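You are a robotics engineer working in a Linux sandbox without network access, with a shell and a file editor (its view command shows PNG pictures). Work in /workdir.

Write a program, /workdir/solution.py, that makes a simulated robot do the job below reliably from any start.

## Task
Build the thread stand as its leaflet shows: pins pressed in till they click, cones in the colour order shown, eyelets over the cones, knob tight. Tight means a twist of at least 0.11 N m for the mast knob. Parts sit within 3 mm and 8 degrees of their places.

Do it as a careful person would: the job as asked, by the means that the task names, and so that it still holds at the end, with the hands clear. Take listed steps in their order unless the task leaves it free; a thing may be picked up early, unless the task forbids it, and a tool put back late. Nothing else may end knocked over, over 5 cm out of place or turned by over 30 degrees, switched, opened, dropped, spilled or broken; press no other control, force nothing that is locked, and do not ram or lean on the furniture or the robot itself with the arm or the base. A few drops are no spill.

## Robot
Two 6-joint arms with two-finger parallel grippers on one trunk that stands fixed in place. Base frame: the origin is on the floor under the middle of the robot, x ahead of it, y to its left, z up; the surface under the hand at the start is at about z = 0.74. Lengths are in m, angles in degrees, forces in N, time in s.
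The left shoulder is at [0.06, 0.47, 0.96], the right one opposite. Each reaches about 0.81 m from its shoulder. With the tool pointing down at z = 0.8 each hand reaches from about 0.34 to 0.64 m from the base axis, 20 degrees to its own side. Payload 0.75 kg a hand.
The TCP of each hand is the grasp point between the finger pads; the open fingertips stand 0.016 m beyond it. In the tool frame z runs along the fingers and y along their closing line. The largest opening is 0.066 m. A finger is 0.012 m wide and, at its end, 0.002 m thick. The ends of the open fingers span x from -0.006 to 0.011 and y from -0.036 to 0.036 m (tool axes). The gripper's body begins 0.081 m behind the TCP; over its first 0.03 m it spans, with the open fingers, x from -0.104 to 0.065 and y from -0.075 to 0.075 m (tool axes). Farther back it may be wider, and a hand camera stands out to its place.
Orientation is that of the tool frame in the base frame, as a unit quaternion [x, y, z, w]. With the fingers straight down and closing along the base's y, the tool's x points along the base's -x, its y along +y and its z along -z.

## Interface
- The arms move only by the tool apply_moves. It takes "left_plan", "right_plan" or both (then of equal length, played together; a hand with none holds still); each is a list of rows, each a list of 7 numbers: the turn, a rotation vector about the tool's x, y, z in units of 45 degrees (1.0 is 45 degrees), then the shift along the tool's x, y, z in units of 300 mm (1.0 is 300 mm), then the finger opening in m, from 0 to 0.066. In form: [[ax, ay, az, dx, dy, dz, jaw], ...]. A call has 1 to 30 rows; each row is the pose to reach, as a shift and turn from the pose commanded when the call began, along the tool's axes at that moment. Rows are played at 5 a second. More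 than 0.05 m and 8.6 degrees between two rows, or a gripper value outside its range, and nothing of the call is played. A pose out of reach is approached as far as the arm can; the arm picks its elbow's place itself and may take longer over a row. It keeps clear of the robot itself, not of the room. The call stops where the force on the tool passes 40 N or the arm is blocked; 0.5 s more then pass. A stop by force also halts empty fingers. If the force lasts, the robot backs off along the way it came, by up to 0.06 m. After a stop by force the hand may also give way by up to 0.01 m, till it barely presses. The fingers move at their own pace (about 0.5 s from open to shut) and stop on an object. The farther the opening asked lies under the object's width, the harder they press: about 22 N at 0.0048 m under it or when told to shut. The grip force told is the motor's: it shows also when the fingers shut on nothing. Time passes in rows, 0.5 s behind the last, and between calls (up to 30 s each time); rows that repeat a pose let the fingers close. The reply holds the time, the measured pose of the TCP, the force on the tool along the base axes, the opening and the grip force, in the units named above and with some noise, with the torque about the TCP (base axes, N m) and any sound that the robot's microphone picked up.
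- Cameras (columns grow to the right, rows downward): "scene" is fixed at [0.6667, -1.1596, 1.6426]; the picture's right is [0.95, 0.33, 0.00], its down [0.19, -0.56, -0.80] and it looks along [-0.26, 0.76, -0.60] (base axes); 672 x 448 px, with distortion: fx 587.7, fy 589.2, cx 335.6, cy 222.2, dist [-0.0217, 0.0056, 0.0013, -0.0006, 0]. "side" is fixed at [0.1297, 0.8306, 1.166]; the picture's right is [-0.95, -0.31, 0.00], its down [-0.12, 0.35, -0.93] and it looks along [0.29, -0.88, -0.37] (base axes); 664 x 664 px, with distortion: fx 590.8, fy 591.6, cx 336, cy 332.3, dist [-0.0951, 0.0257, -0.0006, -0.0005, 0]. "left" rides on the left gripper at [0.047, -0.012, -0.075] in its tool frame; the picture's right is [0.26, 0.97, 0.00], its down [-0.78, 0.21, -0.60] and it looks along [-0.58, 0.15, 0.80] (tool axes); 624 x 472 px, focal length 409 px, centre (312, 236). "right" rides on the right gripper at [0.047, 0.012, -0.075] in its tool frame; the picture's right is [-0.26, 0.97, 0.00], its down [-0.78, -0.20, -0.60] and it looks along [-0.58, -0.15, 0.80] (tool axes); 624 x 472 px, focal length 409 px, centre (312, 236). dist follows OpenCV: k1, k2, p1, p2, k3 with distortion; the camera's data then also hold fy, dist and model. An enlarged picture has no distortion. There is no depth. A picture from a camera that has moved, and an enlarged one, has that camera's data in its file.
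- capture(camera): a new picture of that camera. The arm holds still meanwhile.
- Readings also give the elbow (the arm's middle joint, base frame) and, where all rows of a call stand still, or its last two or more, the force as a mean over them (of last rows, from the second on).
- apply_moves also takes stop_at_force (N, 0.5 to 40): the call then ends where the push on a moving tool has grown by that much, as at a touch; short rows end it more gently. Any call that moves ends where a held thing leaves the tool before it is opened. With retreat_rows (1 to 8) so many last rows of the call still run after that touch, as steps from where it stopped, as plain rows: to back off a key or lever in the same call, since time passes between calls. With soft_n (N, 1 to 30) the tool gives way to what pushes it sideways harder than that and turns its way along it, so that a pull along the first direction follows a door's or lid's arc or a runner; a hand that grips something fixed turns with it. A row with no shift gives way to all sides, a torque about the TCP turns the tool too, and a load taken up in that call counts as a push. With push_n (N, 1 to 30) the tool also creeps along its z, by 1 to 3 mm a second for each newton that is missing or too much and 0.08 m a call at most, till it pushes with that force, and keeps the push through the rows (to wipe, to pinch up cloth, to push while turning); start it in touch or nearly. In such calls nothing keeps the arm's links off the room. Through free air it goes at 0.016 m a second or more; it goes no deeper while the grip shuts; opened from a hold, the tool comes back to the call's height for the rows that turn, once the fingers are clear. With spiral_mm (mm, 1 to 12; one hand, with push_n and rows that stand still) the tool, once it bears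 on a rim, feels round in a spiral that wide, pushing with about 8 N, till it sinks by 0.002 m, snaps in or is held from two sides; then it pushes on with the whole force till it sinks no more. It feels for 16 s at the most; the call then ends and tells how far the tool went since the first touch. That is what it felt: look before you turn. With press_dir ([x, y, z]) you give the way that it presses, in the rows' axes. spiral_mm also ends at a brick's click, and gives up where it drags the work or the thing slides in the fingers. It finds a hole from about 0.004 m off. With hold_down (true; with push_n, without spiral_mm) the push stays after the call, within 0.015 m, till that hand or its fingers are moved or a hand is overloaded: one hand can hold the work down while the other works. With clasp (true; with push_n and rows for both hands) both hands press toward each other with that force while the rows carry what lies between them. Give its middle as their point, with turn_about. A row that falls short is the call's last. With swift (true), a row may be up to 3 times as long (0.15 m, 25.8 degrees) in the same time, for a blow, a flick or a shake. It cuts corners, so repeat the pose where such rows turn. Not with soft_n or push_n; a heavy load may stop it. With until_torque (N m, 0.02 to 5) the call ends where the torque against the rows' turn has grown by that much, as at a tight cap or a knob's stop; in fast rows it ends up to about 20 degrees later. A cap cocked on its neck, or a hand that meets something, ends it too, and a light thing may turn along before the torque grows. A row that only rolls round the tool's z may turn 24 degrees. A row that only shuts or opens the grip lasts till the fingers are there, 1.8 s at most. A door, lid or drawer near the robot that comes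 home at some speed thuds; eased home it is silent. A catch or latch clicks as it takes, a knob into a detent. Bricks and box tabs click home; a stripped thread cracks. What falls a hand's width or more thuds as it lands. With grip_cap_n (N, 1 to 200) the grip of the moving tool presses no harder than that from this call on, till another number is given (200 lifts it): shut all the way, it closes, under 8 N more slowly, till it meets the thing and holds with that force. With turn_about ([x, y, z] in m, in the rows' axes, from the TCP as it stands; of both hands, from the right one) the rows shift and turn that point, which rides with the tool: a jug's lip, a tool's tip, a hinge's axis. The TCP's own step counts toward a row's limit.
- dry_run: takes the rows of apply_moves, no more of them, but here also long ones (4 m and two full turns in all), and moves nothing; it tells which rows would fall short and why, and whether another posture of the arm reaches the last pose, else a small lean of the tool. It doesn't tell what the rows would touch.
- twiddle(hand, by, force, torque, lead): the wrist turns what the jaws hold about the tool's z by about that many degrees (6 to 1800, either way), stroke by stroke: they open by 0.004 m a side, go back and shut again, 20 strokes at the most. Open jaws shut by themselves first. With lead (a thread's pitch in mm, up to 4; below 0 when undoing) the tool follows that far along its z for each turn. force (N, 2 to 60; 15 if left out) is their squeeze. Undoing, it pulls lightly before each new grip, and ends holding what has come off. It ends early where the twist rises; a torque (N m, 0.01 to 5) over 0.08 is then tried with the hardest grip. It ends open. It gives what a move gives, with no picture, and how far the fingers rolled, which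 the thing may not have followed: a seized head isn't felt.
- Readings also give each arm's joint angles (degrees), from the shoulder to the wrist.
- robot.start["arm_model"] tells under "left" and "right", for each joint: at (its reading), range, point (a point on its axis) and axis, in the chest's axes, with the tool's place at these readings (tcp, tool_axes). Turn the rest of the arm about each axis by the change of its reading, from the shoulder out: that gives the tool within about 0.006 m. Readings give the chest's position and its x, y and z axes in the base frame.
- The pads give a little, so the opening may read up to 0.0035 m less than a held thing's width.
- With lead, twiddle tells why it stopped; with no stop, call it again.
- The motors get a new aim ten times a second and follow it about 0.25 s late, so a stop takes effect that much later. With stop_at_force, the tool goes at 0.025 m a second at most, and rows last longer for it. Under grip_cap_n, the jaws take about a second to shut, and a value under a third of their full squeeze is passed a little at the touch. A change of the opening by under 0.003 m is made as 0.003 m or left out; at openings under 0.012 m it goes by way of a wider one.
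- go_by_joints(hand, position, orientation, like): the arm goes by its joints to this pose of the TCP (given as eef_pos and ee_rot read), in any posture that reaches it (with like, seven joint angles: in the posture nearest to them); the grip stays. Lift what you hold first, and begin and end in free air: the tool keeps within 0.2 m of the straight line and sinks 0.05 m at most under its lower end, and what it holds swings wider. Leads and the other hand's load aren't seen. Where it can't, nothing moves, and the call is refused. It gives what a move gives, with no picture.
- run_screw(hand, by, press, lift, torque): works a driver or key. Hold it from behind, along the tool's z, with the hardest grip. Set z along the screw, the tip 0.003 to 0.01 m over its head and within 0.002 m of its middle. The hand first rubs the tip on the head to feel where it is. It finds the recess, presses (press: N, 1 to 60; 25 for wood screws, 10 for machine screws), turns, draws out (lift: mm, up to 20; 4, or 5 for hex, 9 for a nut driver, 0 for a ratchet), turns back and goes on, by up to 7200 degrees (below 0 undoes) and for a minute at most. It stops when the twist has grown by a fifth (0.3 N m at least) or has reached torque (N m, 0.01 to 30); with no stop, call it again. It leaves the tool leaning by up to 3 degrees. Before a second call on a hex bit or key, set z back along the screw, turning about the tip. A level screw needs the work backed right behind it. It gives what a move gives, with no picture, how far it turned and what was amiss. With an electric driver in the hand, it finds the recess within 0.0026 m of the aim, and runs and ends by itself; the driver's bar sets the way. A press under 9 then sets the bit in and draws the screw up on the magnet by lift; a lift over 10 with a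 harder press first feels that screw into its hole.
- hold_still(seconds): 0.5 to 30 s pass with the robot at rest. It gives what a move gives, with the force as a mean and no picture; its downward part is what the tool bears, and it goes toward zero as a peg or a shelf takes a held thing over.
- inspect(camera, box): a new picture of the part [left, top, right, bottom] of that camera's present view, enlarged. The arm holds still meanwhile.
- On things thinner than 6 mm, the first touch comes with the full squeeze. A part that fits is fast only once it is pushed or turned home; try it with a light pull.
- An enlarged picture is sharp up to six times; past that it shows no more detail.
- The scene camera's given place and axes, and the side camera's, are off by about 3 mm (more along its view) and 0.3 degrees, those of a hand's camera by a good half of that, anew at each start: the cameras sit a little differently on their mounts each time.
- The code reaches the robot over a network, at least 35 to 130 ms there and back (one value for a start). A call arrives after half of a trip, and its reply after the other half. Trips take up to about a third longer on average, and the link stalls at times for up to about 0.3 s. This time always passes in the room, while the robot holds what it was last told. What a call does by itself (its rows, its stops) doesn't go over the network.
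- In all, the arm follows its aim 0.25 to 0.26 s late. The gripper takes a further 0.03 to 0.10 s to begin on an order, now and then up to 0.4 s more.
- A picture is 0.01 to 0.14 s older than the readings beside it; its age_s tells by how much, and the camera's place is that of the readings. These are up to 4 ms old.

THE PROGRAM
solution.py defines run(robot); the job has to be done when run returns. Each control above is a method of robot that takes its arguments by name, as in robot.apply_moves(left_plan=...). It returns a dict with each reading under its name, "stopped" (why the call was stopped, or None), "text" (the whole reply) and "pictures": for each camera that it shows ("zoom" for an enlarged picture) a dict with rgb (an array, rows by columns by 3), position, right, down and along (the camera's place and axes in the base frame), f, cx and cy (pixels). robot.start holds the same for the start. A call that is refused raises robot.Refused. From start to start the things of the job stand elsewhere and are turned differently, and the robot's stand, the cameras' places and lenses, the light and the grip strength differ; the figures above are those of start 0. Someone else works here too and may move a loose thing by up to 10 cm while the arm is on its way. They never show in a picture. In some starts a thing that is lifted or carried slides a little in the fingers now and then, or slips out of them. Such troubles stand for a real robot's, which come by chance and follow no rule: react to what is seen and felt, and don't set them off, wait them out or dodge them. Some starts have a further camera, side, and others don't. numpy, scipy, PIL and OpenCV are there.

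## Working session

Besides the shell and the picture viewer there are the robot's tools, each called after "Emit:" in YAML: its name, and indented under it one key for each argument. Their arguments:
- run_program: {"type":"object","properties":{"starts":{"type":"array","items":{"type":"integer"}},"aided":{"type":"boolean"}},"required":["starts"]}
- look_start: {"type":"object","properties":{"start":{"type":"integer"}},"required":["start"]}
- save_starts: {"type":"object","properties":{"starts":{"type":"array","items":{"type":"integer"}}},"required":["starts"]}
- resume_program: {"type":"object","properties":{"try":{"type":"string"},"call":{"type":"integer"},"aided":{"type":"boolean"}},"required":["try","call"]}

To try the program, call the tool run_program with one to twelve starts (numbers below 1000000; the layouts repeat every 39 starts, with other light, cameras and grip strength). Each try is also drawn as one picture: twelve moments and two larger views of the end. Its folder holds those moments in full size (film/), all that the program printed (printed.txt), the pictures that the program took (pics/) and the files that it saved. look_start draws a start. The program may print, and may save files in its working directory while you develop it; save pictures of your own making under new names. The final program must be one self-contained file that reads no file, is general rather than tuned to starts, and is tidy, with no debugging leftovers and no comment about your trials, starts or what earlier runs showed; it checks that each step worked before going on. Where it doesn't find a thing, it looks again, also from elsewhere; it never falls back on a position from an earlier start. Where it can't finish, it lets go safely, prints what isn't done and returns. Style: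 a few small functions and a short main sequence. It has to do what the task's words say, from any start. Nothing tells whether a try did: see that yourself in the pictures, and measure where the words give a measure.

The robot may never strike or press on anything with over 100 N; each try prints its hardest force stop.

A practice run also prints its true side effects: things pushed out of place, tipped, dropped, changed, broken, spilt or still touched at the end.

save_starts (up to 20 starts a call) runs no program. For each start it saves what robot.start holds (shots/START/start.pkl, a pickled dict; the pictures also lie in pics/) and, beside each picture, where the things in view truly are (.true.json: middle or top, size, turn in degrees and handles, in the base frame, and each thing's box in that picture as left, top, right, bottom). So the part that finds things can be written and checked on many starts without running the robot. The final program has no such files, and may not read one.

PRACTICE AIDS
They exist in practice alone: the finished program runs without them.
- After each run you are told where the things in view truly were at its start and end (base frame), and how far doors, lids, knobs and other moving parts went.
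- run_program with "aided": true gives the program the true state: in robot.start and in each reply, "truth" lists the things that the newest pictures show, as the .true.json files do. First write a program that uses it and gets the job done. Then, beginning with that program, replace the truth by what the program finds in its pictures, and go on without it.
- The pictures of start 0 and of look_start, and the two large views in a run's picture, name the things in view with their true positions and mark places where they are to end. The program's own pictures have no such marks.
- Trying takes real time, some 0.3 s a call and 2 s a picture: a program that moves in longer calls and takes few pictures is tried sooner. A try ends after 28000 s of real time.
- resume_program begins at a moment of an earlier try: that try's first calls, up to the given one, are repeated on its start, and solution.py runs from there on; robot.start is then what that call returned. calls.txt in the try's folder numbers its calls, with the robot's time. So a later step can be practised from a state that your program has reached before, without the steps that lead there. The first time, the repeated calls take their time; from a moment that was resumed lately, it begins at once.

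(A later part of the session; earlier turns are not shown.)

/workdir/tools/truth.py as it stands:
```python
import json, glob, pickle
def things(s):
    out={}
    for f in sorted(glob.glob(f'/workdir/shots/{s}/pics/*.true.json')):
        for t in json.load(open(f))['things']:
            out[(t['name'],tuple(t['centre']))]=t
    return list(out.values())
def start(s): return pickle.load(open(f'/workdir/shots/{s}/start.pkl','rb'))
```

```bash
cd /workdir && cat src/g_grasp.py src/i_job.py src/dev.py
```

```text
# ------------------------------------------------------------------ grasps

def grips(at, tilts, anchor=FINGERTIP, azimuth=0, cost=0):
    """Tool poses in a part's frame that bring a point of the fingers to a point given in mm, and their costs."""
    return [(pointing(np.array(at) * MM, azimuth * DEG, tilt * DEG) @ shift(4 * MM * X * (tilt < 0) - anchor),
             cost + 3 * (tilt < 0)) for tilt in tilts]


def handling(width, force, likeness, tilts, *choices):
    """A part's width in mm, its squeeze in N, the turn that leaves it the same, the tilts at which it rests, its grips."""
    poses, costs = map(np.array, zip(*sum(choices, [])))
    turns = spin(2, np.arange(0, 360, likeness) * DEG)
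    return SimpleNamespace(width=width * MM, force=force, turns=turns, tilts=tilts, grips=poses, costs=costs)


LOW_TILTS, LIFT = (12, 24, 33, 41, 48, -32), .045
HANDLING = {
    PIN: handling(8, 200, 12, [90], grips((0, 0, 52), (28, 37, 46, 55), FINGER_PAD), grips((0, 0, 64), (62, 70), cost=.5)),
    PAD: handling(58, 5, 8, [0], grips((0, 0, 4.4), LOW_TILTS), grips((-6, 0, 4.4), (41, 50), cost=2)),
    HOLDER: handling(39, 15, 8, [0, 97.6, 180], grips((0, 0, 22), LOW_TILTS, FINGER_PAD),
                     grips((0, 0, 24), (52, 58), cost=.5), grips((0, 0, 20), (70, 85, -110, -128), FINGER_PAD, cost=3)),
    BOBBIN: handling(21, 12, 4, [0, 90], grips((0, 0, 4.4), (*LOW_TILTS, 37)), grips((0, 0, 4.4), (55, 90), cost=3)),
    MAST: handling(12, 200, 90, [90], grips((0, 0, 140), (28, 37, 46, 55), FINGER_PAD),
                   grips((0, 0, 110), (62, 70), cost=.5)),
    BAR: handling(18, 200, 360, [0], *(grips((0, y, 4.6), LOW_TILTS, azimuth=azimuth, cost=(y / 45) ** 2)
                                       for y in (0, -24, 24, -66, 66) for azimuth in (90, -90))),
    KNOB: handling(24, 15, 4, [0, 90], grips((0, 0, 6.5), LOW_TILTS), grips((0, 0, 8), (55, 90), cost=3)),
    **dict.fromkeys(CONES.values(), handling(45, 15, 12, [0, 94.5], grips((0, 0, 86), (*LOW_TILTS, 56), FINGER_PAD),
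                                             grips((0, 0, 62), (50, 65, 85, -110), FINGER_PAD, cost=3)))}


# Ways into a seat's mouth, as steps of height in mm, lean in degrees and offset in mm.
STRAIGHT = [(3, 0, 0)]
DRAWN_IN = [(3, 0, 1.5), (-2, 0, 1.5), (-4, 0, -4)]
CORNER_FIRST = [(3, 12, 5), (-4, 12, 5), (-5, 12, -5), (-7, 0, -3)]


class Seat:
    """A place for a part on a parent thing. In mm: where, over what depth they mate and how far above it's let go."""

    def __init__(self, parent, at, depth=0, drop=0, play=3, way=STRAIGHT, turned=np.eye(4), clicks=False):
        self.parent, self.local = parent, shift(np.array(at) * MM) @ turned
        self.depth, self.drop, self.play, self.clicks = depth * MM, drop * MM, play * MM, clicks
        self.way, self.lean = way, way[0][1]

    def pose(self, height=0.):
        return shift(height * Z) @ self.parent.pose() @ self.local

    def approach(self, arm, height, lean=0, offset=0):
        """A pose over the seat, set off away from the arm, or along the diagonal on which a square part leans."""
        pose = self.pose(height)
        way = unit(X + Y * np.sign(arm.shoulder) if self.lean else (pose[:3, 3] - arm.shoulder) * (X + Y))
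        return pose @ twist(np.r_[offset * MM * way, lean * DEG * np.cross(way, Z)])


def opening(thing, spare):
    return min(HANDLING[thing.shape].width + spare, OPEN)


def lift(thing):
    """How far a thing has to be lifted to come free."""
    return max(LIFT, (thing.seat.pose(thing.seat.depth + .015) - thing.pose())[2, 3] if thing.seat else 0)


def rate(arm, thing, pose, rise, holds=None, spare=.016, skip=()):
    """What it costs to hold a thing at a pose, by grip and turn; infinite where the arm can't come, lift and leave."""
    ways = HANDLING[thing.shape]
    holds = ways.grips if holds is None else holds
    tools = pose @ ways.turns @ holds[:, None]
    stops = np.stack([shift(k * rise * Z) @ tools for k in (0, .5, 1)] + [tools @ shift(-k * Z) for k in (.025, .05)], 2)
    q = solve(arm.root(), stops)
    margins = np.minimum(q - LOWEST, HIGHEST - q).min(2)
    costs = np.exp(-np.maximum(margins, 0) / (8 * DEG)).sum(-1) + .25 * q[:, :, 0, 3] ** 2 + .3 * tools[..., 2, 2]
    fine = (margins > 1.5 * DEG).all(-1) & (np.ptp(q, axis=2).max(-1) < 45 * DEG) & (tools[..., 2, 2] < -.2)
    if fine.any():
        gap, radii = gaps(arm, q[fine], opening(thing, spare), skip, loaded=False)
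        costs[fine] += .03 * (np.maximum(1 - gap / np.minimum(3 * radii, .018), 0) ** 2).sum((1, 2))
        fine[fine] = (gap > np.minimum(.3 * radii - .5 * MM, 3 * MM)).all((1, 2))
    return np.where(fine, costs + .3, np.inf)


def rate_seat(arm, thing, seat, holds=None):
    costs = rate(arm, thing, seat.pose(seat.drop), seat.depth - seat.drop + .015, holds, .006, [thing])
    if seat.lean:
        costs += rate(arm, thing, seat.approach(arm, seat.depth, seat.lean), .015, holds, 0, [thing]) / 3
    return costs


def free_spots(thing, rest, count):
    """Some seats on the table before the base, with room round a thing that rests there."""
    cell = thing.cell
    seats = [Seat(cell.rest, (x, y, 0), turned=rest) for x in (-100, -140, -180) for y in range(-200, 201, 40)]
    outlines = carry(np.array([seat.pose() for seat in seats]), thing.shape.edges[::7, 0])
    on_table = carry(inv(cell.rest.pose()), outlines)[..., 0].min(1) > -.225
    room = np.minimum(cell.vacant(outlines, thing).min(1), .04) * on_table
    merit = room - .05 * np.abs(outlines[..., 1].mean(1)) + cell.random.uniform(0, .004, len(seats))
    return [seats[k] for k in np.argsort(-merit)[:count] if room[k] > .015]


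def relays(thing):
    """Places where a thing may be left for the other hand or for another grip."""
    cell, shape = thing.cell, thing.shape
    if shape is PIN:
        seats = [Seat(cell.base, at - 13 * Z, 13, 2, 1.5, DRAWN_IN) for at in HOLES]
        return [seat for seat in seats if min(norm(pin.point() - seat.pose()[:3, 3]) for pin in cell.pins) > .02]
    rests = [spin(2, turn * DEG) @ shape.resting(tilt) for tilt in HANDLING[shape].tilts[:1 + (thing.pose()[2, 2] < .7)]
             for turn in range(0, 360, 360 if shape.round and not tilt else 45)]
    return [seat for rest in rests for seat in free_spots(thing, rest, 10 if len(rests) == 1 else 3)]


def options(thing, seat, onward=0):
    """Ways to bring a thing to a seat: their cost, the thing, the arm, the grip and the seat."""
    for arm in thing.cell.arms:
        if thing.parent is arm:
            yield rate_seat(arm, thing, seat, inv(thing.local())[None]).min() + onward, thing, arm, None, seat
        elif not arm.other.held:
            costs = rate_seat(arm, thing, seat).min(1) + onward
            if np.isfinite(costs).any():
                costs += rate(arm, thing, thing.pose(), lift(thing)).min(1) + HANDLING[thing.shape].costs
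            yield costs.min(), thing, arm, costs.argmin(), seat


def aside(thing):
    """The relay that a thing is brought to most easily."""
    ways = [way for seat in relays(thing) for way in options(thing, seat)]
    if not ways:
        raise Trouble(f'no room to set the {thing.name} down')
    return min(ways, key=lambda way: way[0])[-1]


def plan(things, goal):
    """The best way to bring one of these things to the goal, or to a relay on the way there."""
    ways, cell = [way for thing in things for way in options(thing, goal)], goal.parent.cell
    if min(way[0] for way in ways) > 4:
        last = [rate_seat(arm, things[0], goal).min(1) for arm in cell.arms]
        thing = min(things, key=lambda thing: norm(thing.point() - cell.base.point((-100, 0, 0))))
        for seat in relays(thing):
            onward = min((rate_seat(arm, thing, seat).min(1) + cost).min() for arm, cost in zip(cell.arms, last))
            ways += options(thing, seat, min(onward, 50) + 3)
    cost, *way = min(ways, key=lambda way: way[0])
    if np.isinf(cost):
        raise Trouble(f'no way to bring the {things[0].name} to its place')
    PLAN(cost, *way, goal)  # dev
    return way


# -------------------------------------------------------------------- knob

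KNOB_HOLDS = np.array([pose for pose, _ in grips((4, 0, 8), (41, 48, 54))])
BAR_LEVEL, KNOB_LEVEL, THREAD = 200, 212, 6


def sweep(knob):
    """The arm, and its tool poses round the knob's axis, that give the longest clockwise stroke."""
    turns, sweeps = HANDLING[KNOB].turns, []
    for arm in knob.cell.arms:
        for hold, costs in zip(KNOB_HOLDS, rate(arm, knob, shift(knob.point()), .01, KNOB_HOLDS, skip=[knob])):
            for first in range(len(turns)):
                order = first - np.arange(len(turns))
                sweeps.append((arm, turns[order[:np.isfinite(costs[order]).argmin()][1:-2]] @ hold))
    return max(sweeps, key=lambda way: len(way[1]))


def swing_to(arm, knob, tools, first, half=.04):
    """Swings the open fingers round the knob to one of the tool poses, and measures the knob there."""
    now = norm(tools[:, :3, :3] - arm.pose()[:3, :3], axis=(1, 2)).argmin()
    way = np.linspace(now, first - 1, abs(now - first + 1) + 1).round().astype(int)
    q = solve(arm.root(), shift(knob.point()) @ tools)
    arm.follow((q[way], .9), (q[[first]], .1))
    knob.loosen((.2, .2, .4, .2, .2, 0))
    look([arm], knob, knob.point(), half)


def wind(arm, knob, tools, squeeze, **limit):
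    """Takes the knob at the first tool pose, turns it through the others and lets go; tells whether it resisted."""
    start = shift(knob.point()) @ tools[0]
    if norm((start - arm.pose())[:3, 3]) > 2 * MM:
        arm.settle(start, (1.2 * MM, 2 * MM))
    arm.grip(0, grip_cap_n=squeeze)
    SHOW(arm, 'wind from', start)  # dev
    axis = knob.point() + ((arm.pose() - start)[2, 3] - 1.5 * MM) * Z
    turned = arm.follow((solve(arm.root(), shift(axis) @ tools), .6 if limit else 1), free=False, **limit)
    SHOW(arm, f'wound {limit} h {(knob.local()[2, 3] / MM - KNOB_LEVEL):.1f} skew {skew(knob.cell) / DEG:.1f}', shift(axis) @ tools[-1])  # dev
    arm.grip(opening(knob, .016))
    return not turned


def skew(cell):
    return heading((inv(cell.base.pose()) @ cell.bar.pose())[:3, 0])


def screw_down(arm, knob, tools):
    """Runs the knob down with a light grip, then turns it with a hard one until it has resisted twice."""
    strokes, stops = 90 / (len(tools) - 2), 0
    for _ in range(int(.9 * THREAD * strokes)):
        swing_to(arm, knob, tools, 1)
        wind(arm, knob, tools[1:], 12)
    for _ in range(int(THREAD * strokes)):
        swing_to(arm, knob, tools, 1)
        resisted = wind(arm, knob, tools[1:9] if stops else tools[1:], 200, until_torque=.19 if stops else .1)
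        stops = (stops + 1) * resisted
        if stops > 1 and knob.local()[2, 3] < (KNOB_LEVEL + 3) * MM:
            return
    raise Trouble('the knob does not get tight')


def tighten(knob):
    """Screws the knob tight, then eases the bar, which it drags along, back over the cones."""
    arm, tools = sweep(knob)
    if len(tools) < 7:
        raise Trouble('no room to turn the knob')
    arm.jaw = opening(knob, .016)
    go(arm, shift(knob.point()) @ tools[0] @ shift(-.05 * Z))
    look([arm], knob, knob.point(), .04)
    arm.slide(shift(knob.point()) @ tools[0], .3)
    screw_down(arm, knob, tools)
    for _ in range(3):
        swing_to(arm, knob, tools, 4, .12)
        if abs(error := skew(knob.cell)) < 1.5 * DEG:
            break
        wind(arm, knob, spin(2, np.linspace(0, -.7 * error, 4)) @ tools[4], 5, until_torque=.05)
    print('SKEW', error / DEG, 'h', knob.local()[2, 3] / MM - KNOB_LEVEL)  # dev
    arm.slide(arm.pose() @ shift(-.05 * Z), .5)


# --------------------------------------------------------------------- job

def read_colours(cell, views):
    """Sorts the cones from left to right, as in the leaflet's drawing of the stand from above."""
    rings = (np.outer(-74 - 34.5 * np.arange(4), Y)[:, None] + 38 * Z + 7 * np.roll(around(16), 1, 1)) * MM
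    tones = np.full((len(views), 64, 3), np.nan)
    for view, tone in zip(views, tones):
        points = carry(inv(view.camera()) @ cell.leaflet.pose(), rings.reshape(-1, 3))
        seen = view.shows(points, [cell.leaflet])
        tone[seen] = view.tones(view.pixels(points[seen]))
    inks = np.nanmedian(tones.reshape(-1, 4, 16, 3), (0, 2))
    if np.isnan(inks).any():
        raise Trouble('the colour order cannot be read')
    cell.cones = max(permutations(cell.cones), key=lambda cones: (inks * [cone.shape.paint for cone in cones]).sum())
    print('Colour order:', ', '.join(cone.name for cone in cell.cones))


def steps(cell):
    """The leaflet's steps: the things to choose from, and the seat. What they would wall in is moved out first."""
    base, mast, order = cell.base, cell.mast, (1, 2, 0, 3)
    for thing in (cell.bobbin, cell.knob):
        if (np.abs(thing.point() - base.point((80, 0, 0)))[:2] < (.12, .22)).all():
            yield [thing], aside(thing)
    for y in ROW:
        yield cell.pins, Seat(base, (0, y, 3.6), 18.4, 7, 1.5, DRAWN_IN, clicks=True)
    pins = sorted(cell.pins, key=lambda pin: -pin.point()[1])
    for k in order:
        yield cell.pads, Seat(pins[k], (0, 0, 18.4), 85, 45, 1)
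    for k in order:
        yield cell.holders, Seat(pins[k], (0, 0, 26.4), 77, 30, 1)
    yield [cell.bobbin], Seat(base, PEG, 18, 10, .5)
    yield [mast], Seat(base, SOCKET - 18 * Z, 18, 1, 1.5, CORNER_FIRST)
    for k in order:
        yield [cell.cones[k]], Seat(pins[k], (0, 0, 26.4), 77, 3, 2)
    yield [cell.bar], Seat(mast, (0, 0, BAR_LEVEL), 24, 2, .5)
    yield [cell.knob], Seat(mast, (0, 0, KNOB_LEVEL + THREAD), THREAD, 1, .7)


def stand_clear(cell):
    """Sets down what a hand still holds and takes both hands away."""
    for arm in cell.arms:
        with suppress(Trouble, cell.robot.Refused):
            if thing := arm.held:
                put(arm, thing, aside(thing))
        with suppress(Trouble, cell.robot.Refused):
            arm.grip(max(arm.jaw, arm.gap + .01))
            park(arm)


def run(robot):
    cell = Cell(robot)
    try:
        read_colours(cell, survey(cell))
        for things, seat in steps(cell):
            install(things, seat)
        tighten(cell.knob)
        print('The thread stand is built.')
    except Exception as trouble:
        CRASH(trouble)  # dev
        left = [thing.name for thing in cell.loose if not thing.placed]
        print(f'Stopped: {trouble}. Not done:', ', '.join(left + ['tightening the knob']))
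    stand_clear(cell)
# development hooks (never part of the final file)
import pickle, os, time
np.set_printoptions(precision=3, suppress=True, linewidth=170)
_st = dict(n=0, last=None, lag=[], save=True, verbose=True)
def TRACE(view, uv, met, w): _st['last'] = (view, uv, met, w)
def NOTE(thing, share, change, after, least):
    last, _st['last'] = _st['last'], None
    if last is None or change is None:
        if _st['verbose']: print('   fit', thing.name, 'not in view')
        return
    view, uv, met, w = last; _st['n'] += 1
    if _st['verbose']: print(f"   fit {_st['n']} {view.arm.side[0]} {thing.name} share {share:.2f} n {len(uv)} w {norm(w):.1f} d {(change[:3]/MM).round(1)} {(change[3:]/DEG).round(1)} sd {(np.sqrt(np.diag(after))/np.repeat([MM,DEG],3)).round(2)}", '' if share >= least else 'FAIL')
    if _st['save']:
        im = view.rgb[..., ::-1].copy()
        for p, m in zip(uv, met): cv2.circle(im, (int(p[0]*16), int(p[1]*16)), 14, (0, 255, 0) if m > .5 else (0, 0, 255), -1, cv2.LINE_AA, 4)
        cv2.putText(im, f"{_st['n']} {thing.name} {share:.2f}", (4, 465), 0, .7, (0, 255, 255), 2)
        os.makedirs('fits', exist_ok=True); cv2.imwrite(f"fits/{_st['n']:03d}.jpg", im)
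def LAG(arm, wanted, ways, ok): pass
def SHOW(arm, tag='', goal=None):
    r = arm.reply; T = arm.pose()
    print(f"{r['time_s']:.1f} {arm.side[0]} {tag} p {(T[:3,3]/MM).round(1)}", '' if goal is None else f"err {((T-goal)[:3,3]/MM).round(1)} {(untwist(T@inv(goal))[3:]/DEG).round(1)}", 'F', arm.force, 'M', r[arm.side+'_moment'], 'gap', arm.gap, r[arm.side+'_finger_force'], r['stopped'] or '', {k: v for k, v in r.items() if not k.startswith(('left', 'right', 'chest')) and k not in ('text', 'pictures', 'truth', 'time_s', 'stopped')} or '')
def TRUTH(reply, name): return [t for t in reply.get('truth', []) if name in t['name']]
def FIXED(robot, cam, P, half):
    pic = robot.start['pictures'][cam] if cam in robot.start.get('pictures', {}) else robot.capture(camera=cam)['pictures'][cam]
    Q = carry(inv(camera_pose(pic)), np.array([P], float))[0]; u, v = Q[:2]/Q[2]*pic['f']+[pic['cx'], pic['cy']]
    H, W = pic['rgb'].shape[:2]; k = half*pic['f']/Q[2]
    return robot.inspect(camera=cam, box=[float(x) for x in (max(0, u-k*W/H), max(0, v-k), min(W, u+k*W/H), min(H, v+k))])
import builtins
_log = open('log.txt', 'w') if 'runs' in os.getcwd() else None
def print(*a, **k):
    builtins.print(*a, **k, file=_log, flush=True) if _log else builtins.print(*a, **k)
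def SIGHT(kept):
    if _st['verbose']: print('   sightings', [np.round(k, 3).tolist() for k in kept[:7]])
def ADOPT(thing, outcomes):
    if _st.get('adopt', True): print('   adopt', thing.name, [(round(float(o[0]), 2), ((o[1][:2, 3] + o[3][thing.slots][:2]) / MM).round().astype(int).tolist()) for o in outcomes[1:]])
def PLAN(cost, thing, arm, grip, seat, goal):
    _st['plan'] = cost; g = None if grip is None else HANDLING[thing.shape].grips[grip]
    if _st.get('plans', True): print(f"PLAN {thing.name} at {(thing.point()/MM).round()} {arm.side} cost {cost:.1f}", '' if g is None else f"tilt {np.arctan2(-g[2,0],-g[2,2])/DEG:.0f} off {g[1,3]/MM:.0f}", 'goal' if seat is goal else 'relay', (seat.local[:3,3]/MM).round())
def WATCH(arm, merit, d): print(f'   watch {arm.side} merit {merit:.2f} az {heading(d)/DEG:.0f} el {np.arcsin(unit(d)[2])/DEG:.0f} dist {norm(d):.2f}')
def WHERE(thing, seat):
    slots = np.union1d(thing.ancestry(), seat.parent.ancestry()); T, _, S = thing.belief.predict(lambda x: inv(seat.parent.pose(x) @ seat.local) @ thing.pose(x), slots)
    R = T[:3, :3]; print('   where', thing.name, (T[:3, 3]/MM).round(1), 'lean', (T[:2, 2]/DEG).round(1), 'yaw', round(heading(T[:3, 0])/DEG, 1), 'sd', (np.sqrt(np.diag(R@S[:3, :3]@R.T))/MM).round(2), 'own', (thing.belief.x[thing.slots]/np.repeat([MM, DEG], 3)).round(1))
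def SEE(cell, tag, P):
    if _st.get('see'):
        cam = 'side' if 'side' in _st.get('cams', ()) else 'scene'; r = FIXED(cell.robot, cam, P, .07); _st['n'] += 1
        im = r['pictures']['zoom']['rgb'][..., ::-1].copy(); cv2.putText(im, f"{_st['n']} {tag}", (4, 25), 0, .8, (0, 255, 255), 2); os.makedirs('see', exist_ok=True); cv2.imwrite(f"see/{_st['n']:03d}.jpg", im)
def MISHAP(arm, thing):
    SHOW(arm, 'MISHAP ' + thing.name); print('   believed', (thing.point()/MM).round(), 'text:', arm.reply['text'][:300].replace('\n', ' '))
    r = arm.robot.capture(camera='scene'); print('   truth', [(t['name'], t.get('centre'), t.get('size'), t.get('yaw')) for t in r.get('truth', []) if thing.name.split()[-1] in t['name']])
    _st['n'] += 1; os.makedirs('see', exist_ok=True); cv2.imwrite(f"see/{_st['n']:04d}_mishap.jpg", r['pictures']['scene']['rgb'][..., ::-1])
    if 'save_state' in globals(): save_state(arm.cell, f"mishap{_st['n']}")
def LOCATE(thing, shares, share):
    _st.setdefault('located', []).append((thing.name, share))
    if _st.get('locate', True): print('   locate', thing.name, np.round(shares, 2), 'own', (thing.belief.x[thing.slots]/np.repeat([MM, DEG], 3)).round(1))
def LOOK(arms, thing, point, half):
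    if _st.get('record') and 'dump' in globals():
        os.makedirs('looks', exist_ok=True); dump(thing.cell, f"looks/{_st['calls']}", (thing.cell, arms, thing, point, half)); print('   LOOK', _st['calls'], thing.name)
def CRASH(t):
    if type(t).__name__ == 'Done': raise t
    if not isinstance(t, Trouble):
        import traceback; print('Trying CRASH', traceback.format_exc())
```

```bash
cd /workdir && cat src/h_handle.py; cat exp/common.py exp/full.py exp/r.py; cat build.py
```

```text
# ---------------------------------------------------------------- handling

IN_HAND, ON_TABLE = np.array([2, .3, 2, .7, 3, .7]), np.array([3, 3, .2, .1, .1, 2])
DRAGGED = np.array([1, 1, 0, 0, 0, .4])
WOBBLE = {MAST: (0, 0, 0, .2, .2, 1), BAR: (.2, .2, .1, .3, .3, 1.5)}


def moves(thing):
    """A small and a big move that a thing may have made unseen, in mm and degrees, and the doubt about the big one."""
    if thing.parent in thing.cell.arms:
        return IN_HAND, np.array([7, .5, 7, 1, 10, 1]), .25
    if thing.shape in (BASE, RACK):
        return .5 * DRAGGED, 8 * DRAGGED, .1
    return .4 * ON_TABLE, np.array([3, 3, 5, 2, 2, 6]) if thing.seat and thing.seat.depth else 3 * ON_TABLE, .25


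def locate(thing, views):
    """Fits a thing to pictures, allowing for a small move and for a big one; tells whether it showed."""
    belief, outcomes, (small, big, doubt) = thing.belief, [], moves(thing)
    x, cov, weights = belief.x, belief.cov, np.sqrt([view.count(thing) + 1e-9 for view in views])
    for sigmas, order in [(small, 1), (big, 1), (big, -1)]:
        belief.x, belief.cov = x.copy(), cov.copy()
        for move in (sigmas, .3 * small):
            thing.loosen(move)
            shares = [measure(view, thing, .4) for view in views[::order]]
        share = np.average(shares[::order], weights=weights)
        outcomes.append((share - doubt * (sigmas is big), belief.x, belief.cov))
        LOCATE(thing, shares[::order], share)  # dev
        if share > .7:
            break
    merit, belief.x, belief.cov = max(outcomes, key=lambda outcome: outcome[0])
    return merit > .2


def look(arms, thing, point, half):
    """Measures a thing and all that lies round a point, in whole and in enlarged pictures."""
    LOOK(arms, thing, point, half)  # dev
    cell, views = thing.cell, [arm.snap() for arm in arms[::-1]]
    views += [view.enlarged(point, half) for view in views]
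    for other in cell.parts:
        if other is thing or other.parent in cell.arms or other.distance(point) > half + .06:
            continue
        if other.shape not in (BASE, RACK):
            other.loosen(np.multiply(WOBBLE.get(other.shape, 0), other.placed))
            for view in views:
                measure(view, other, .4)
        elif not locate(other, views) and sum(view.count(other) for view in views) > 200:
            raise Trouble(f'the {other.name} has moved')
    if not locate(thing, views):
        raise Trouble(f'the {thing.name} is not where it was thought to be')


def watch(arm, thing, point, across):
    """Brings a free arm to where its camera sees a point across the line of sight that an arm's camera has now."""
    cell, other, count, arm.jaw = arm.cell, arm.other, 600, OPEN
    turn, tilt, distance, right, down = cell.random.uniform((-1, -.2, .15, -.14, -.4), (1, 1.1, .36, .14, .15), (count, 5)).T
    tools = pointing(0 * Z, heading(point - arm.shoulder) + turn, tilt)
    cameras, rays = tools @ arm.mount(), unit(np.c_[right, down, np.ones(count)])
    tools = shift(point - carry(cameras, (rays * distance[:, None])[:, None])[:, 0]) @ tools
    q = solve(arm.root(), tools)
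    fine = reachable(q)
    fine[fine] = clearance(arm, q[fine]) > .04
    eyes, hand = (tools @ arm.mount())[fine, :3, 3], body(other, other.joints(), other.gap, loaded=False)
    marks = point + np.concatenate([around(5) * .008 + Z * z for z in (.001, .012, .024)])
    crossed = unit(point - (across.pose() @ across.mount())[:3, 3])
    merits = [in_sight(cell, eye, marks, hand, [thing]).mean() * norm(np.cross(crossed, unit(point - eye))) ** 2
              * (1 - .5 * unit(point - eye)[2] ** 2) / (.2 + norm(point - eye)) for eye in eyes]
    for k in np.argsort(merits)[:-4:-1]:
        with suppress(Trouble):
            go(arm, tools[fine][k])
            WATCH(arm, merits[k], eyes[k] - point)  # dev
            return True
    return False


def lower(arm, tool, slack):
    """Lowers the tool step by step till it's near a pose; gives how far above that it stops."""
    stalls, height = 0, (arm.pose() - tool)[2, 3]
    while stalls < 3 and height > slack:
        arm.slide(shift(max(height - .012, 0) * Z) @ tool, .1, push=-2.5 * stalls * Z, free=False)
        before, height = height, (arm.pose() - tool)[2, 3]
        stalls = stalls + 1 if height > before - 2 * MM else 0
        SHOW(arm, f'lower {height / MM:.1f}', tool)  # dev
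    return height


def draw_out(arm, thing, hold):
    """Lifts a gripped thing free; puts it back if the rack or the base that it stood in comes along."""
    start, support, stood, height = arm.pose(), thing.parent, thing.local(), lift(thing)
    wedges = thing.shape in (PIN, MAST) and support in (thing.cell.rack, thing.cell.base)
    thing.suppose(start @ inv(hold), IN_HAND, arm)
    if not arm.slide(shift(height * Z) @ start, .12 if wedges else .35, free=False):
        raise Trouble(f'the {thing.name} could not be lifted')
    if wedges and (view := arm.snap()).count(support) > 60 and not locate(support, [view]):
        if lower(arm, start, 2 * MM) < 4 * MM:
            thing.suppose(support.pose() @ stood, 1, support)
        raise Trouble(f'the {support.name} came along')
    thing.seat = None


def pick(arm, thing, grip):
    ways = HANDLING[thing.shape]
    hold = ways.turns[rate(arm, thing, thing.pose(), lift(thing), ways.grips[[grip]]).argmin()] @ ways.grips[grip]
    arm.jaw = opening(thing, .016)
    go(arm, thing.pose() @ hold @ shift(-.05 * Z))
    thing.loosen(ON_TABLE * (thing.pose()[2, 3] < TABLE + .003))
    look([arm], thing, (thing.pose() @ hold)[:3, 3], .03 + ways.width / 2)
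    tool = thing.pose() @ hold
    arm.settle(shift(.012 * Z) @ tool, (1.5 * MM, 5 * MM), legs=[(arm.line(shift(.017 * Z) @ tool), .5)])
    if lower(arm, shift(-.5 * MM * Z) @ tool, 1.5 * MM) > 4.5 * MM:
        raise Trouble(f'the fingers do not get round the {thing.name}')
    SEE(thing.cell, 'before grip', tool[:3, 3])  # dev
    arm.grip(0, grip_cap_n=ways.force)
    SHOW(arm, 'gripped')  # dev
    if not .7 * ways.width - MM < arm.gap < 1.1 * ways.width + 2 * MM:
        raise Trouble(f'the {thing.name} was missed')
    draw_out(arm, thing, ways.grips[grip])


def sight(arms, thing, seat, height):
    """Measures a held thing against its seat, from a second side if its own hand can't see it there; gives its offset."""
    point, half = seat.pose(height)[:3, 3], .018 + HANDLING[thing.shape].width / 2
    look(arms, thing, point, half)
    if seat.lean and arms[1:] and watch(arms[1], thing, point, arms[1]):
        WHERE(thing, seat)  # dev
        view = arms[1].snap()
        for view, part in product([view, view.enlarged(point, half)], [seat.parent, thing]):
            measure(view, part, .4)
    WHERE(thing, seat)  # dev
    return (thing.pose() - seat.pose())[:3, 3]


def enter(arms, thing, seat, tool):
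    """Sets a held thing just over its seat and lowers it, and again, a little aside, where it rests on a rim."""
    arm, height, foot, way = arms[0], seat.depth, thing.local()[:3, 3], seat.way
    for attempt in range(12):
        sight(arms, thing, seat, height + .006)
        hover, nudge = tool(height + .015, way[0][1]), shift(arm.cell.random.normal(0, .15 * MM * attempt, 3) * (X + Y))
        if (np.abs(hover - arm.pose())[:3] > [.08, .08, .08, .012]).any():
            arm.settle(hover, (4 * MM, 6 * MM), foot)
            continue
        path = [nudge @ tool(height + rise * MM, lean, offset) for rise, lean, offset in way]
        arm.settle(path[0], (seat.play, 3.5 * MM), foot)
        if path[1:]:
            arm.follow((np.concatenate([arm.line(end, start) for start, end in pairwise(path)]), .06), free=False)
        SEE(thing.cell, 'over mouth', seat.pose(height)[:3, 3])  # dev
        if lower(arm, nudge @ tool(max(height - 8 * MM, seat.drop)), 2 * MM) < 6 * MM and not seat.depth:
            return
        offset = sight(arms, thing, seat, height)
        if seat.depth and offset[2] < max(height - 3.5 * MM, seat.drop + 3 * MM) and norm(offset[:2]) < seat.play + 1.5 * MM:
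            height, way = seat.drop + lower(arm, tool(seat.drop), 2 * MM), STRAIGHT
            if height < max(seat.drop + 4 * MM, seat.depth - .022):
                return
            if height > seat.depth - 3.5 * MM:
                height, way = seat.depth, seat.way
        arm.slide(tool(height + .012, way[0][1]), .3)
    raise Trouble(f'the {thing.name} does not go in')


def press(arm, thing, tool):
    """Presses down harder and harder, until the thing clicks."""
    for force in range(8, 40, 4):
        if arm.clicked or not arm.slide(shift(min((arm.pose() - tool)[2, 3], 0) * Z) @ tool, .08, push=-force * Z, free=False):
            break
        SHOW(arm, f'press {force}', tool)  # dev
    arm.slide(shift(2 * MM * Z) @ arm.pose(), .08, free=False)
    if not arm.clicked:
        raise Trouble(f'the {thing.name} did not click')


def put(arm, thing, seat):
    def tool(height, lean=0, offset=0):
        return seat.approach(arm, height, lean, offset) @ turn @ inv(thing.local())

    ways = HANDLING[thing.shape]
    turn = ways.turns[rate_seat(arm, thing, seat, inv(thing.local())[None]).argmin()]
    go(arm, tool(seat.depth + .015, seat.lean))
    arms = [arm, arm.other] if seat.depth and watch(arm.other, thing, seat.pose(seat.depth)[:3, 3], arm) else [arm]
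    thing.seat, arm.clicked = seat, False
    enter(arms, thing, seat, tool)
    if seat.clicks:
        press(arm, thing, tool(0))
    SEE(thing.cell, 'lowered', seat.pose()[:3, 3])  # dev
    thing.suppose(seat.pose(), (1, 1, 1.5, .5, .5, 1) if seat.depth else ON_TABLE, seat.parent)
    arm.grip(max(opening(thing, .006), arm.gap + .006))
    arm.slide(arm.pose() @ shift(-.05 * Z), .5)
    look(arms, thing, thing.point(np.minimum(1.4 * thing.shape.middle, 70) * Z), .018 + ways.width / 2)
    WHERE(thing, seat)  # dev


def take_stock(arm, variety=0):
    """Looks over an arm's half of the table, and follows the base and the rack if they have moved; gives the pictures."""
    views = look_round(arm, variety)
    for block in (arm.cell.base, arm.cell.rack):
        showing = sorted(views, key=lambda view: -view.count(block))[:4]
        if sum(view.count(block) for view in showing) > 200 and not locate(block, showing):
            seek_block(block, views, block.pose(), .15)
    return views


def spot(thing, views, middle, reach):
    """Finds a thing that may have fallen: upright or tipped, on the table, the base or the rack, flat or askew."""
    cell, shape, poses = thing.cell, thing.shape, []
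    for tilt, ground in product(HANDLING[shape].tilts, (TABLETOP, BASE, RACK)):
        found = sightings(cell, views, shape, middle, reach, tilt, ground)
        poses += [pose for pose in found if cell.room(carry(pose, shape.middle[None] * MM), thing) > 0][:2]
    slack = 4 + 70 * shape.span * (not shape.round)
    return any(adopt(thing, views, poses, (slack, slack, *sigmas, 8), .55) for sigmas in [(.3, .2, .2), (6, 8, 8)])


def find_again(thing, seat):
    """Looks from above for a thing that is not where it was thought to be: at its seat, then ever farther off."""
    cell, last, views = thing.cell, thing.point(), []
    thing.suppose(shift(-Z), 0)
    for variety, reach in [(0, .2), (1, .4), (1, .9)]:
        for arm in sorted(cell.arms, key=lambda arm: norm(arm.shoulder - last)):
            views += take_stock(arm, variety)
            mated = [seat.pose(height) for height in np.arange(0, seat.depth, .012)]
            thing.seat = seat if adopt(thing, views, mated, (1, 1, 4, 2, 2, 1), parent=seat.parent) else None
            if thing.seat or spot(thing, views, last, reach):
                return
    raise Trouble(f'the {thing.name} is lost')


def get_clear(arm, thing):
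    """Takes a hand straight out of a seat with what it holds, or back from what it has lost, and then up."""
    if arm.held and arm.gap < .6 * HANDLING[thing.shape].width:
        thing.suppose(thing.pose(), 0)
    if not arm.held:
        arm.grip(max(opening(thing, .016), arm.gap))
        arm.slide(arm.pose() @ shift(-.03 * Z), .5)
    elif thing.seat:
        arm.slide(shift(lift(thing) * Z) @ arm.pose(), .12, free=False)
        thing.seat = None
    for height in (.1, .05):
        with suppress(Trouble):
            return go(arm, shift(height * Z) @ arm.pose())


def recover(arm, thing, seat):
    """Gets clear after a mishap, and finds out where things are now."""
    get_clear(arm, thing)
    if arm.held:
        thing.loosen(moves(thing)[1])
        take_stock(arm.other)
        return
    park_both(arm)
    if thing.parent is thing.cell.rack:
        take_stock(arm)
    else:
        find_again(thing, thing.seat or seat)


def install(things, goal):
    """Brings one of these like things to a seat, by way of a relay if need be, and tries again after a mishap."""
    things = [thing for thing in things if not thing.placed]
    for _ in range(10):
        thing, arm, grip, seat = plan(things, goal)
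        try:
            if thing.parent is not arm:
                pick(arm, thing, grip)
            put(arm, thing, seat)
            park_both(arm.other)
        except Trouble as trouble:
            print(f'Trying again: {trouble}.')
            MISHAP(arm, thing)  # dev
            recover(arm, thing, seat)
        if thing.seat is goal and (thing.pose() - goal.pose())[2, 3] < 3 * MM and (arm.clicked or not goal.clicks):
            if goal.depth:
                thing.placed = True
                thing.suppose(goal.pose(), (goal.play / MM / 4, goal.play / MM / 4, .1, .3, .3, 1), goal.parent)
            return
        things = [thing]
    raise Trouble(f'the {things[0].name} is not in its place')
class Counting:
    def __init__(s,robot,n=0): s._r=robot; _st['calls']=n
    def __getattr__(s,k):
        v=getattr(s._r,k)
        if not callable(v) or k=='Refused': return v
        def f(**kw): _st['calls']+=1; return v(**kw)
        return f
class _P(pickle.Pickler):
    def persistent_id(s,o):
        if isinstance(o,type) and o.__name__ in('Cell','Arm','Thing','Belief','View','Shape','Seat'): return ('class',o.__name__)
        if o is s.robot: return ('robot',)
        if isinstance(o,Shape):
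            for k,v in list(globals().items())+list(CONES.items()):
                if v is o: return ('shape',k)
class _U(pickle.Unpickler):
    def persistent_load(s,p): return s.robot if p[0]=='robot' else CONES[p[1]] if p[1] in CONES else globals()[p[1]]
def save_state(c,name):
    with open(name+'.state','wb') as f: p=_P(f); p.robot=c.robot; p.dump((c,_st.get('calls')))
    print('STATE',name,'call',_st.get('calls'))
def dump(c,name,what):
    with open(name,'wb') as f: p=_P(f); p.robot=c.robot; p.dump(what)
def load_state(robot,path,take=True):
    u=_U(open('/workdir/runs/'+path+'.state','rb')); u.robot=robot=Counting(robot); c,_st['calls']=u.load()
    for t in c.things: t.__dict__.setdefault('seat',None)
    if take:
        for a in c.arms: a.take(robot.start)
    return c
def gaze0(arm, P, dist, az, tilt, px=(0,-.3)):
    T = pointing(0*Z, az*DEG, tilt*DEG); C = T@arm.mount()
    return shift(np.array(P)-carry(C, unit(np.array([[*px,1.]]))*dist)[0])@T
def radial(arm,P): return heading(np.array(P)-arm.shoulder)/DEG
def zoom0(arm, P, half):
    Q = carry(inv(arm.pose()@arm.mount()), np.array([P]))[0]; u,v = Q[:2]/Q[2]*408.7+[312,236]; k=min(max(half*408.7/Q[2],40),235)
    u=np.clip(u,k*1.32,624-k*1.32); v=np.clip(v,k,472-k)
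    return arm.snap([max(0,u-k*1.32),max(0,v-k),min(624,u+k*1.32),min(472,v+k)])
_run,_install,_survey,_Cell,_tighten,_steps=run,install,survey,Cell,tighten,steps
def go_on(robot,state=None,last=None,**st):
    """Runs the real main; with a state, from after that state's step on."""
    global install,survey,Cell,tighten,read_colours,steps
    st={**dict(save=True,verbose=True,see=False,adopt=True,record=True),**st}
    class Done(Exception): pass
    def survey(c):
        _st.update(save=False,verbose=False,adopt=False); views=_survey(c); _st.update(st); return views
    def steps(c):
        if not state: c.step=0; save_state(c,'s0')
        for things,seat in _steps(c):
            on=[t for t in things if t.placed and t.parent is seat.parent and norm((t.local()-seat.local)[:3,3])<.01]
            if not on and not all(t.placed for t in things): yield things,seat
    def install(things,seat):
        c=things[0].cell; c.step+=1; print('STEP',c.step,things[0].name,f'cpu {time.process_time():.0f} wall {time.time()-t0:.0f}')
        try: _install(things,seat)
        except Trouble as t:
            print('Trying FAILED STEP',t)
            if things[0].name in('pin','mast','knob'): raise
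            stand_clear(c)
        save_state(c,f's{c.step}')
        if c.step==last: raise Done
    def tighten(knob):
        print('STEP tighten',f'cpu {time.process_time():.0f} wall {time.time()-t0:.0f}'); _tighten(knob); print('STEP end',f'cpu {time.process_time():.0f} wall {time.time()-t0:.0f}')
    t0=time.time(); _st['cams']=list(robot.start.get('pictures',{}))
    if state:
        c=load_state(robot,state); _st.update(st); Cell=lambda robot:c; survey=read_colours=lambda *a:None
    else: robot=Counting(robot)
    try: _run(robot)
    except Done: pass
def run(robot): go_on(robot)
def run(robot):
    HANDLING[HOLDER].force=200
    global recover
    class Quit(Exception): pass
    def recover(*a): raise Quit
    try: go_on(robot,'043_start20/s11',last=12)
    except Quit: pass
import sys, glob
final = sys.argv[1] == 'final'
text = ''.join(open(f).read() for f in sorted(glob.glob('/workdir/src/?_*.py')))
if final:
    text = ''.join(l for l in text.splitlines(True) if not l.rstrip().endswith('# dev'))
else:
    text += '\n\n' + open('/workdir/src/dev.py').read()
    for f in sys.argv[1:]:
        if f != 'dev': text += '\n\n' + open(f).read()
open('/workdir/solution.py', 'w').write(text)
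compile(text, 'solution.py', 'exec'); print(len(text.splitlines()), 'lines')
```

```bash
cd /workdir && cat tools/sub.py tools/off.py; cat /tmp/t9.py; cat /tmp/t11.py; cat tools/feas.py
```

```text
def sub(f,a,b,n=1):
    f='/workdir/'+f; s=open(f).read(); assert a in s,(f,a); open(f,'w').write(s.replace(a,b) if n==0 else s.replace(a,b,n))
exec(open('/workdir/tools/lib.py').read())
from truth import things as true_things
def offline(run):
    n=int(run.split('start')[-1]); c=Cell(Fake(n)); side={a.side:a for a in c.arms}; c.views=[]
    for f in sorted(glob.glob(f'/workdir/runs/{run}/pics/*.png')):
        h=f.split('_')[-1][:-4]
        if h in side and '/000_' not in f: c.views.append(View(side[h],load_pic(f)))
    for v in c.views: v.other_hand=(np.zeros((1,3)),np.zeros(1))
    c.more=c.views[18:]; c.views=c.views[:18]
    for a in c.arms: calibrate(a,[v for v in c.views if v.arm is a])
    [v.mask_fingers() for v in c.more]
    c.truth=true_things(n); return c
RUNS=[f'016_start{n}' for n in (0,1,3,5,11,12,20,22,23,37)]
zone=lambda p:(p[:,0]>.15)&(p[:,0]<.82)&(abs(p[:,1])<.66)
def paint_of(views,t):
    pts=probes(t.shape,np.eye(4),np.random.default_rng(0)); out=[]
    for v in views:
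        uv=v.pixels(carry(inv(v.camera())@t.pose(),pts)); ok=v.sample(v.clear,uv)>0
        if ok[:24].sum()>12 and ok[24:45].sum()>12:
            f=v.tones(uv); out.append(np.median(f[:24][ok[:24]],0)-np.median(f[24:45][ok[24:45]],0))
    return np.array(out)
def restore(run):
    c=offline(run); o,c.belief.x,c.belief.cov=pickle.load(open(f'/tmp/{run}.c','rb'))
    for t,(p,k) in zip(c.things,o): t.origin,t.parent=p,(None if k is None else c.things[k])
    c.rest.shape=SURROUNDINGS; c.rest.suppose(c.base.pose(),0)
    return c
def overlay(v,things):
    im=v.rgb[...,::-1].copy()
    for t in things:
        for p in v.edges(t,inv(v.camera())@t.pose())[1]: cv2.circle(im,(int(p[0]*16),int(p[1]*16)),10,(0,255,255),-1,cv2.LINE_AA,4)
    return im
def errors(c):
    A,B,N=[],[],[]
    for t in c.truth:
        if t['name'] in('mast','spool pin'): continue
        p=min(((k.point((-28.9,0,0)) if k is c.bar else k.point())[:2] for k in c.things if t['name'].split()[-1]==k.name.split()[-1]),key=lambda p:norm(p-t['centre'][:2])); A.append(p); B.append(t['centre'][:2]); N.append(t['name'].split()[-1][:3])
    A,B=np.array(A)@[1,1j],np.array(B)@[1,1j]; ok=abs(A-B)<.05; a,b=A-A[ok].mean(),B-B[ok].mean(); r=(b*a.conj())[ok].sum(); r/=abs(r)
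    return ' '.join(f'{n}{e:.1f}' for n,e in zip(N,abs(a*r-b)/MM))+f' | turn {np.angle(r)/DEG:.2f}'
RUNS17=[f'017_start{n}' for n in (2,3,4,6,7,8,9,23)]
def store(c,run): pickle.dump(([(t.origin,t.parent and c.things.index(t.parent)) for t in c.things],c.belief.x,c.belief.cov),open(f'/tmp/{run}.c','wb'))
exec(open('/workdir/exp/common.py').read())
def state(path): return load_state(Fake(int(path.split('/')[0].split('start')[1])),path,take=False)
def pic_files(run):
    """call number -> picture file"""
    calls=[int(l.split()[0]) for l in open(f'/workdir/runs/{run}/calls.txt') if l.split()[-1] in('capture','inspect')]
    files=sorted((f for f in glob.glob(f'/workdir/runs/{run}/pics/*.png') if '/000_' not in f),key=lambda f:int(f.split('/')[-1].split('_')[0]))
    return dict(zip(calls[-len(files):],files))
exec(open('/workdir/tools/off.py').read())
_st.update(verbose=False,locate=False,adopt=False,plans=False)
run='046_start14'; c=Cell(Fake(14)); side={a.side:a for a in c.arms}; views=[]
for k,f in pic_files(run).items():
    h=f.split('_')[-1][:-4]
    if h in side: views.append(View(side[h],load_pic(f))); views[-1].f_=f
for v in views: v.other_hand=(np.zeros((1,3)),np.zeros(1))
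for a in c.arms: calibrate(a,[v for v in views[:18] if v.arm is a])
for v in views: v.mask_fingers()
print(len(views),recognise(c,views[:18],(.3,.6))); print([(t.name,(t.point()/MM).round()) for t in c.cones])
red=c.cones[1]; _st.update(verbose=True,adopt=True)
seek([red],views,c.base.point((30,0,0)),(.36,.78))
T=true_things(14); ims=[]
for t in T:
    if 'overlock' in t['name'] and c.vacant(np.array([t['centre']]),red)>0: red.suppose(shift([*t['centre'][:2],TABLE]),0); print(t)
for v in views:
    if v.count(red)>10: print(v.f_,v.count(red)); ims.append(overlay(v,[red]))
for k,im in enumerate(ims[:6]): cv2.imwrite(f'/tmp/m{k}.png',im)
print(c.base.point())
exec(open('/workdir/tools/off.py').read())
_st.update(verbose=False,locate=False,adopt=False,plans=False)
c=state('046_start38/s18'); seat=Seat(c.mast,(0,0,BAR_LEVEL),24,2,.5); t=c.bar; print(seat.pose(), c.base.pose())
for arm in c.arms:
    ways=HANDLING[BAR]; tools=seat.pose(seat.drop)@ways.turns@ways.grips[:,None]; rise=.037
    stops=np.stack([shift(k*rise*Z)@tools for k in (0,.5,1)]+[tools@shift(-k*Z) for k in (.025,.05)],2)
    q=solve(arm.root(),stops); m=np.minimum(q-LOWEST,HIGHEST-q).min(2)[:,0]/DEG
    gap,r=gaps(arm,q[:,0],opening(t,.006),[t],loaded=False); g=(gap-np.minimum(.3*r-.5*MM,3*MM)).min((1,2))/MM
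    for k in np.argsort(-m.min(1))[:6]: print(arm.side,k,(ways.grips[k][:3,3]/MM).round(),m[k].round(),g[k].round(1))
c=state('046_start11/s8'); t=[p for p in c.pads if not p.placed][0]; print(t.point(), c.mast.point(), [(h.point()/MM).round() for h in c.holders])
arm=c.arms[1]
for d in (0,.019):
  for skip in ([],[c.mast]):
    print(d,len(skip),rate(arm,t,shift(d*X)@t.pose(),.045,skip=skip).min(1).round(1))
exec(open('/workdir/tools/off.py').read())
import json
_st['verbose']=False
PLATE={int(k):v for k,v in json.load(open('/workdir/tools/plates.json')).items()}
def true_cell(n):
    c=Cell(Fake(n)); T=true_things(n); by=lambda s:[t for t in T if t['name']==s]
    bx,by_=PLATE[n]; c.base.suppose(shift([bx,by_,TABLE]),0); c.rest.shape=SURROUNDINGS; c.rest.suppose(c.base.pose(),0)
    c.leaflet.suppose(c.base.pose()@shift([.15,.02,.005])@spin(1,30*DEG),0)
    at=lambda t:shift([*t['centre'][:2],TABLE])
    for g,s in((c.pads,'felt pad'),(c.holders,'cone holder'),(c.cones,'overlock cone'),([c.bobbin],'wound bobbin')):
        for k,t in zip(g,by(s)): k.suppose(at(t),0)
    t=by('guide bar')[0]; c.bar.suppose(at(t)@spin(2,(t['yaw']+90)*DEG)@shift(.0289*X),0)
    t=by('mast')[0]; c.rack.suppose(at(t)@spin(2,(t['yaw']+90)*DEG)@shift(.1*Y),0); c.mast.suppose(c.rack.pose()@shift([0,-.1,.004]),0,c.rack)
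    for k,p in enumerate(c.pins): p.suppose(c.rack.pose()@shift([0,.1-.05*k,.004]),0,c.rack)
    r=np.random.default_rng(n)
    while True:
        p=c.base.point((r.uniform(-200,-80),r.uniform(-330,200),0))
        if c.vacant(p[None],None)>.035: break
    c.knob.suppose(shift(p),0)
    for a in c.arms: a.reading=solve(a.root(),outlook(a,*OUTLOOKS[-1]))
    return c
_st['plans']=False
def bring(c,things,seat,out):
    things=[t for t in things if not t.placed]
    for hop in range(4):
        try: t,arm,g,s=plan(things,seat)
        except Trouble:
            t=things[0]; why=[int(np.isfinite(rate(a,t,t.pose(),.045)).any()) for a in c.arms]+[int(np.isfinite(rate_seat(a,t,seat)).any()) for a in c.arms]
            out.append(f'**{t.name.split()[-1]}{why}{((t.point()-c.base.point())[:2]/MM).round()}**'); t.suppose(seat.pose(),0,seat.parent); t.placed=True; return t
        if t in things: things=[t]
        cost=_st['plan']
        t.suppose(s.pose(),0,s.parent); G=HANDLING[t.shape].grips[g]; tilt=np.arctan2(-G[2,0],-G[2,2])/DEG
        out.append(f"{t.name.split()[-1][:3]}:{arm.side[0]}{tilt:.0f}/{cost:.1f}{'' if s is seat else '>'}{'*'*int(cost>(4 if s is seat else 8))}")
        if s is seat: t.placed=seat.depth>0; return t
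    out.append('**LOOP**'); t.suppose(seat.pose(),0,seat.parent); t.placed=True; return t
def whole(n):
    c=true_cell(n); out=[]; t0=time.process_time()
    for things,seat in steps(c): bring(c,things,seat,out)
    arm,tools=sweep(c.knob)
    print(n,PLATE[n],' '.join(o for o in out if ALL or '*' in o),sum('>' in o for o in out),'relays',arm.side,4*len(tools),f'{time.process_time()-t0:.0f}s',flush=True)
ALL=False
if __name__=='__main__':
    ALL=len(sys.argv)<6
    for n in map(int,sys.argv[1:]): whole(n)
```

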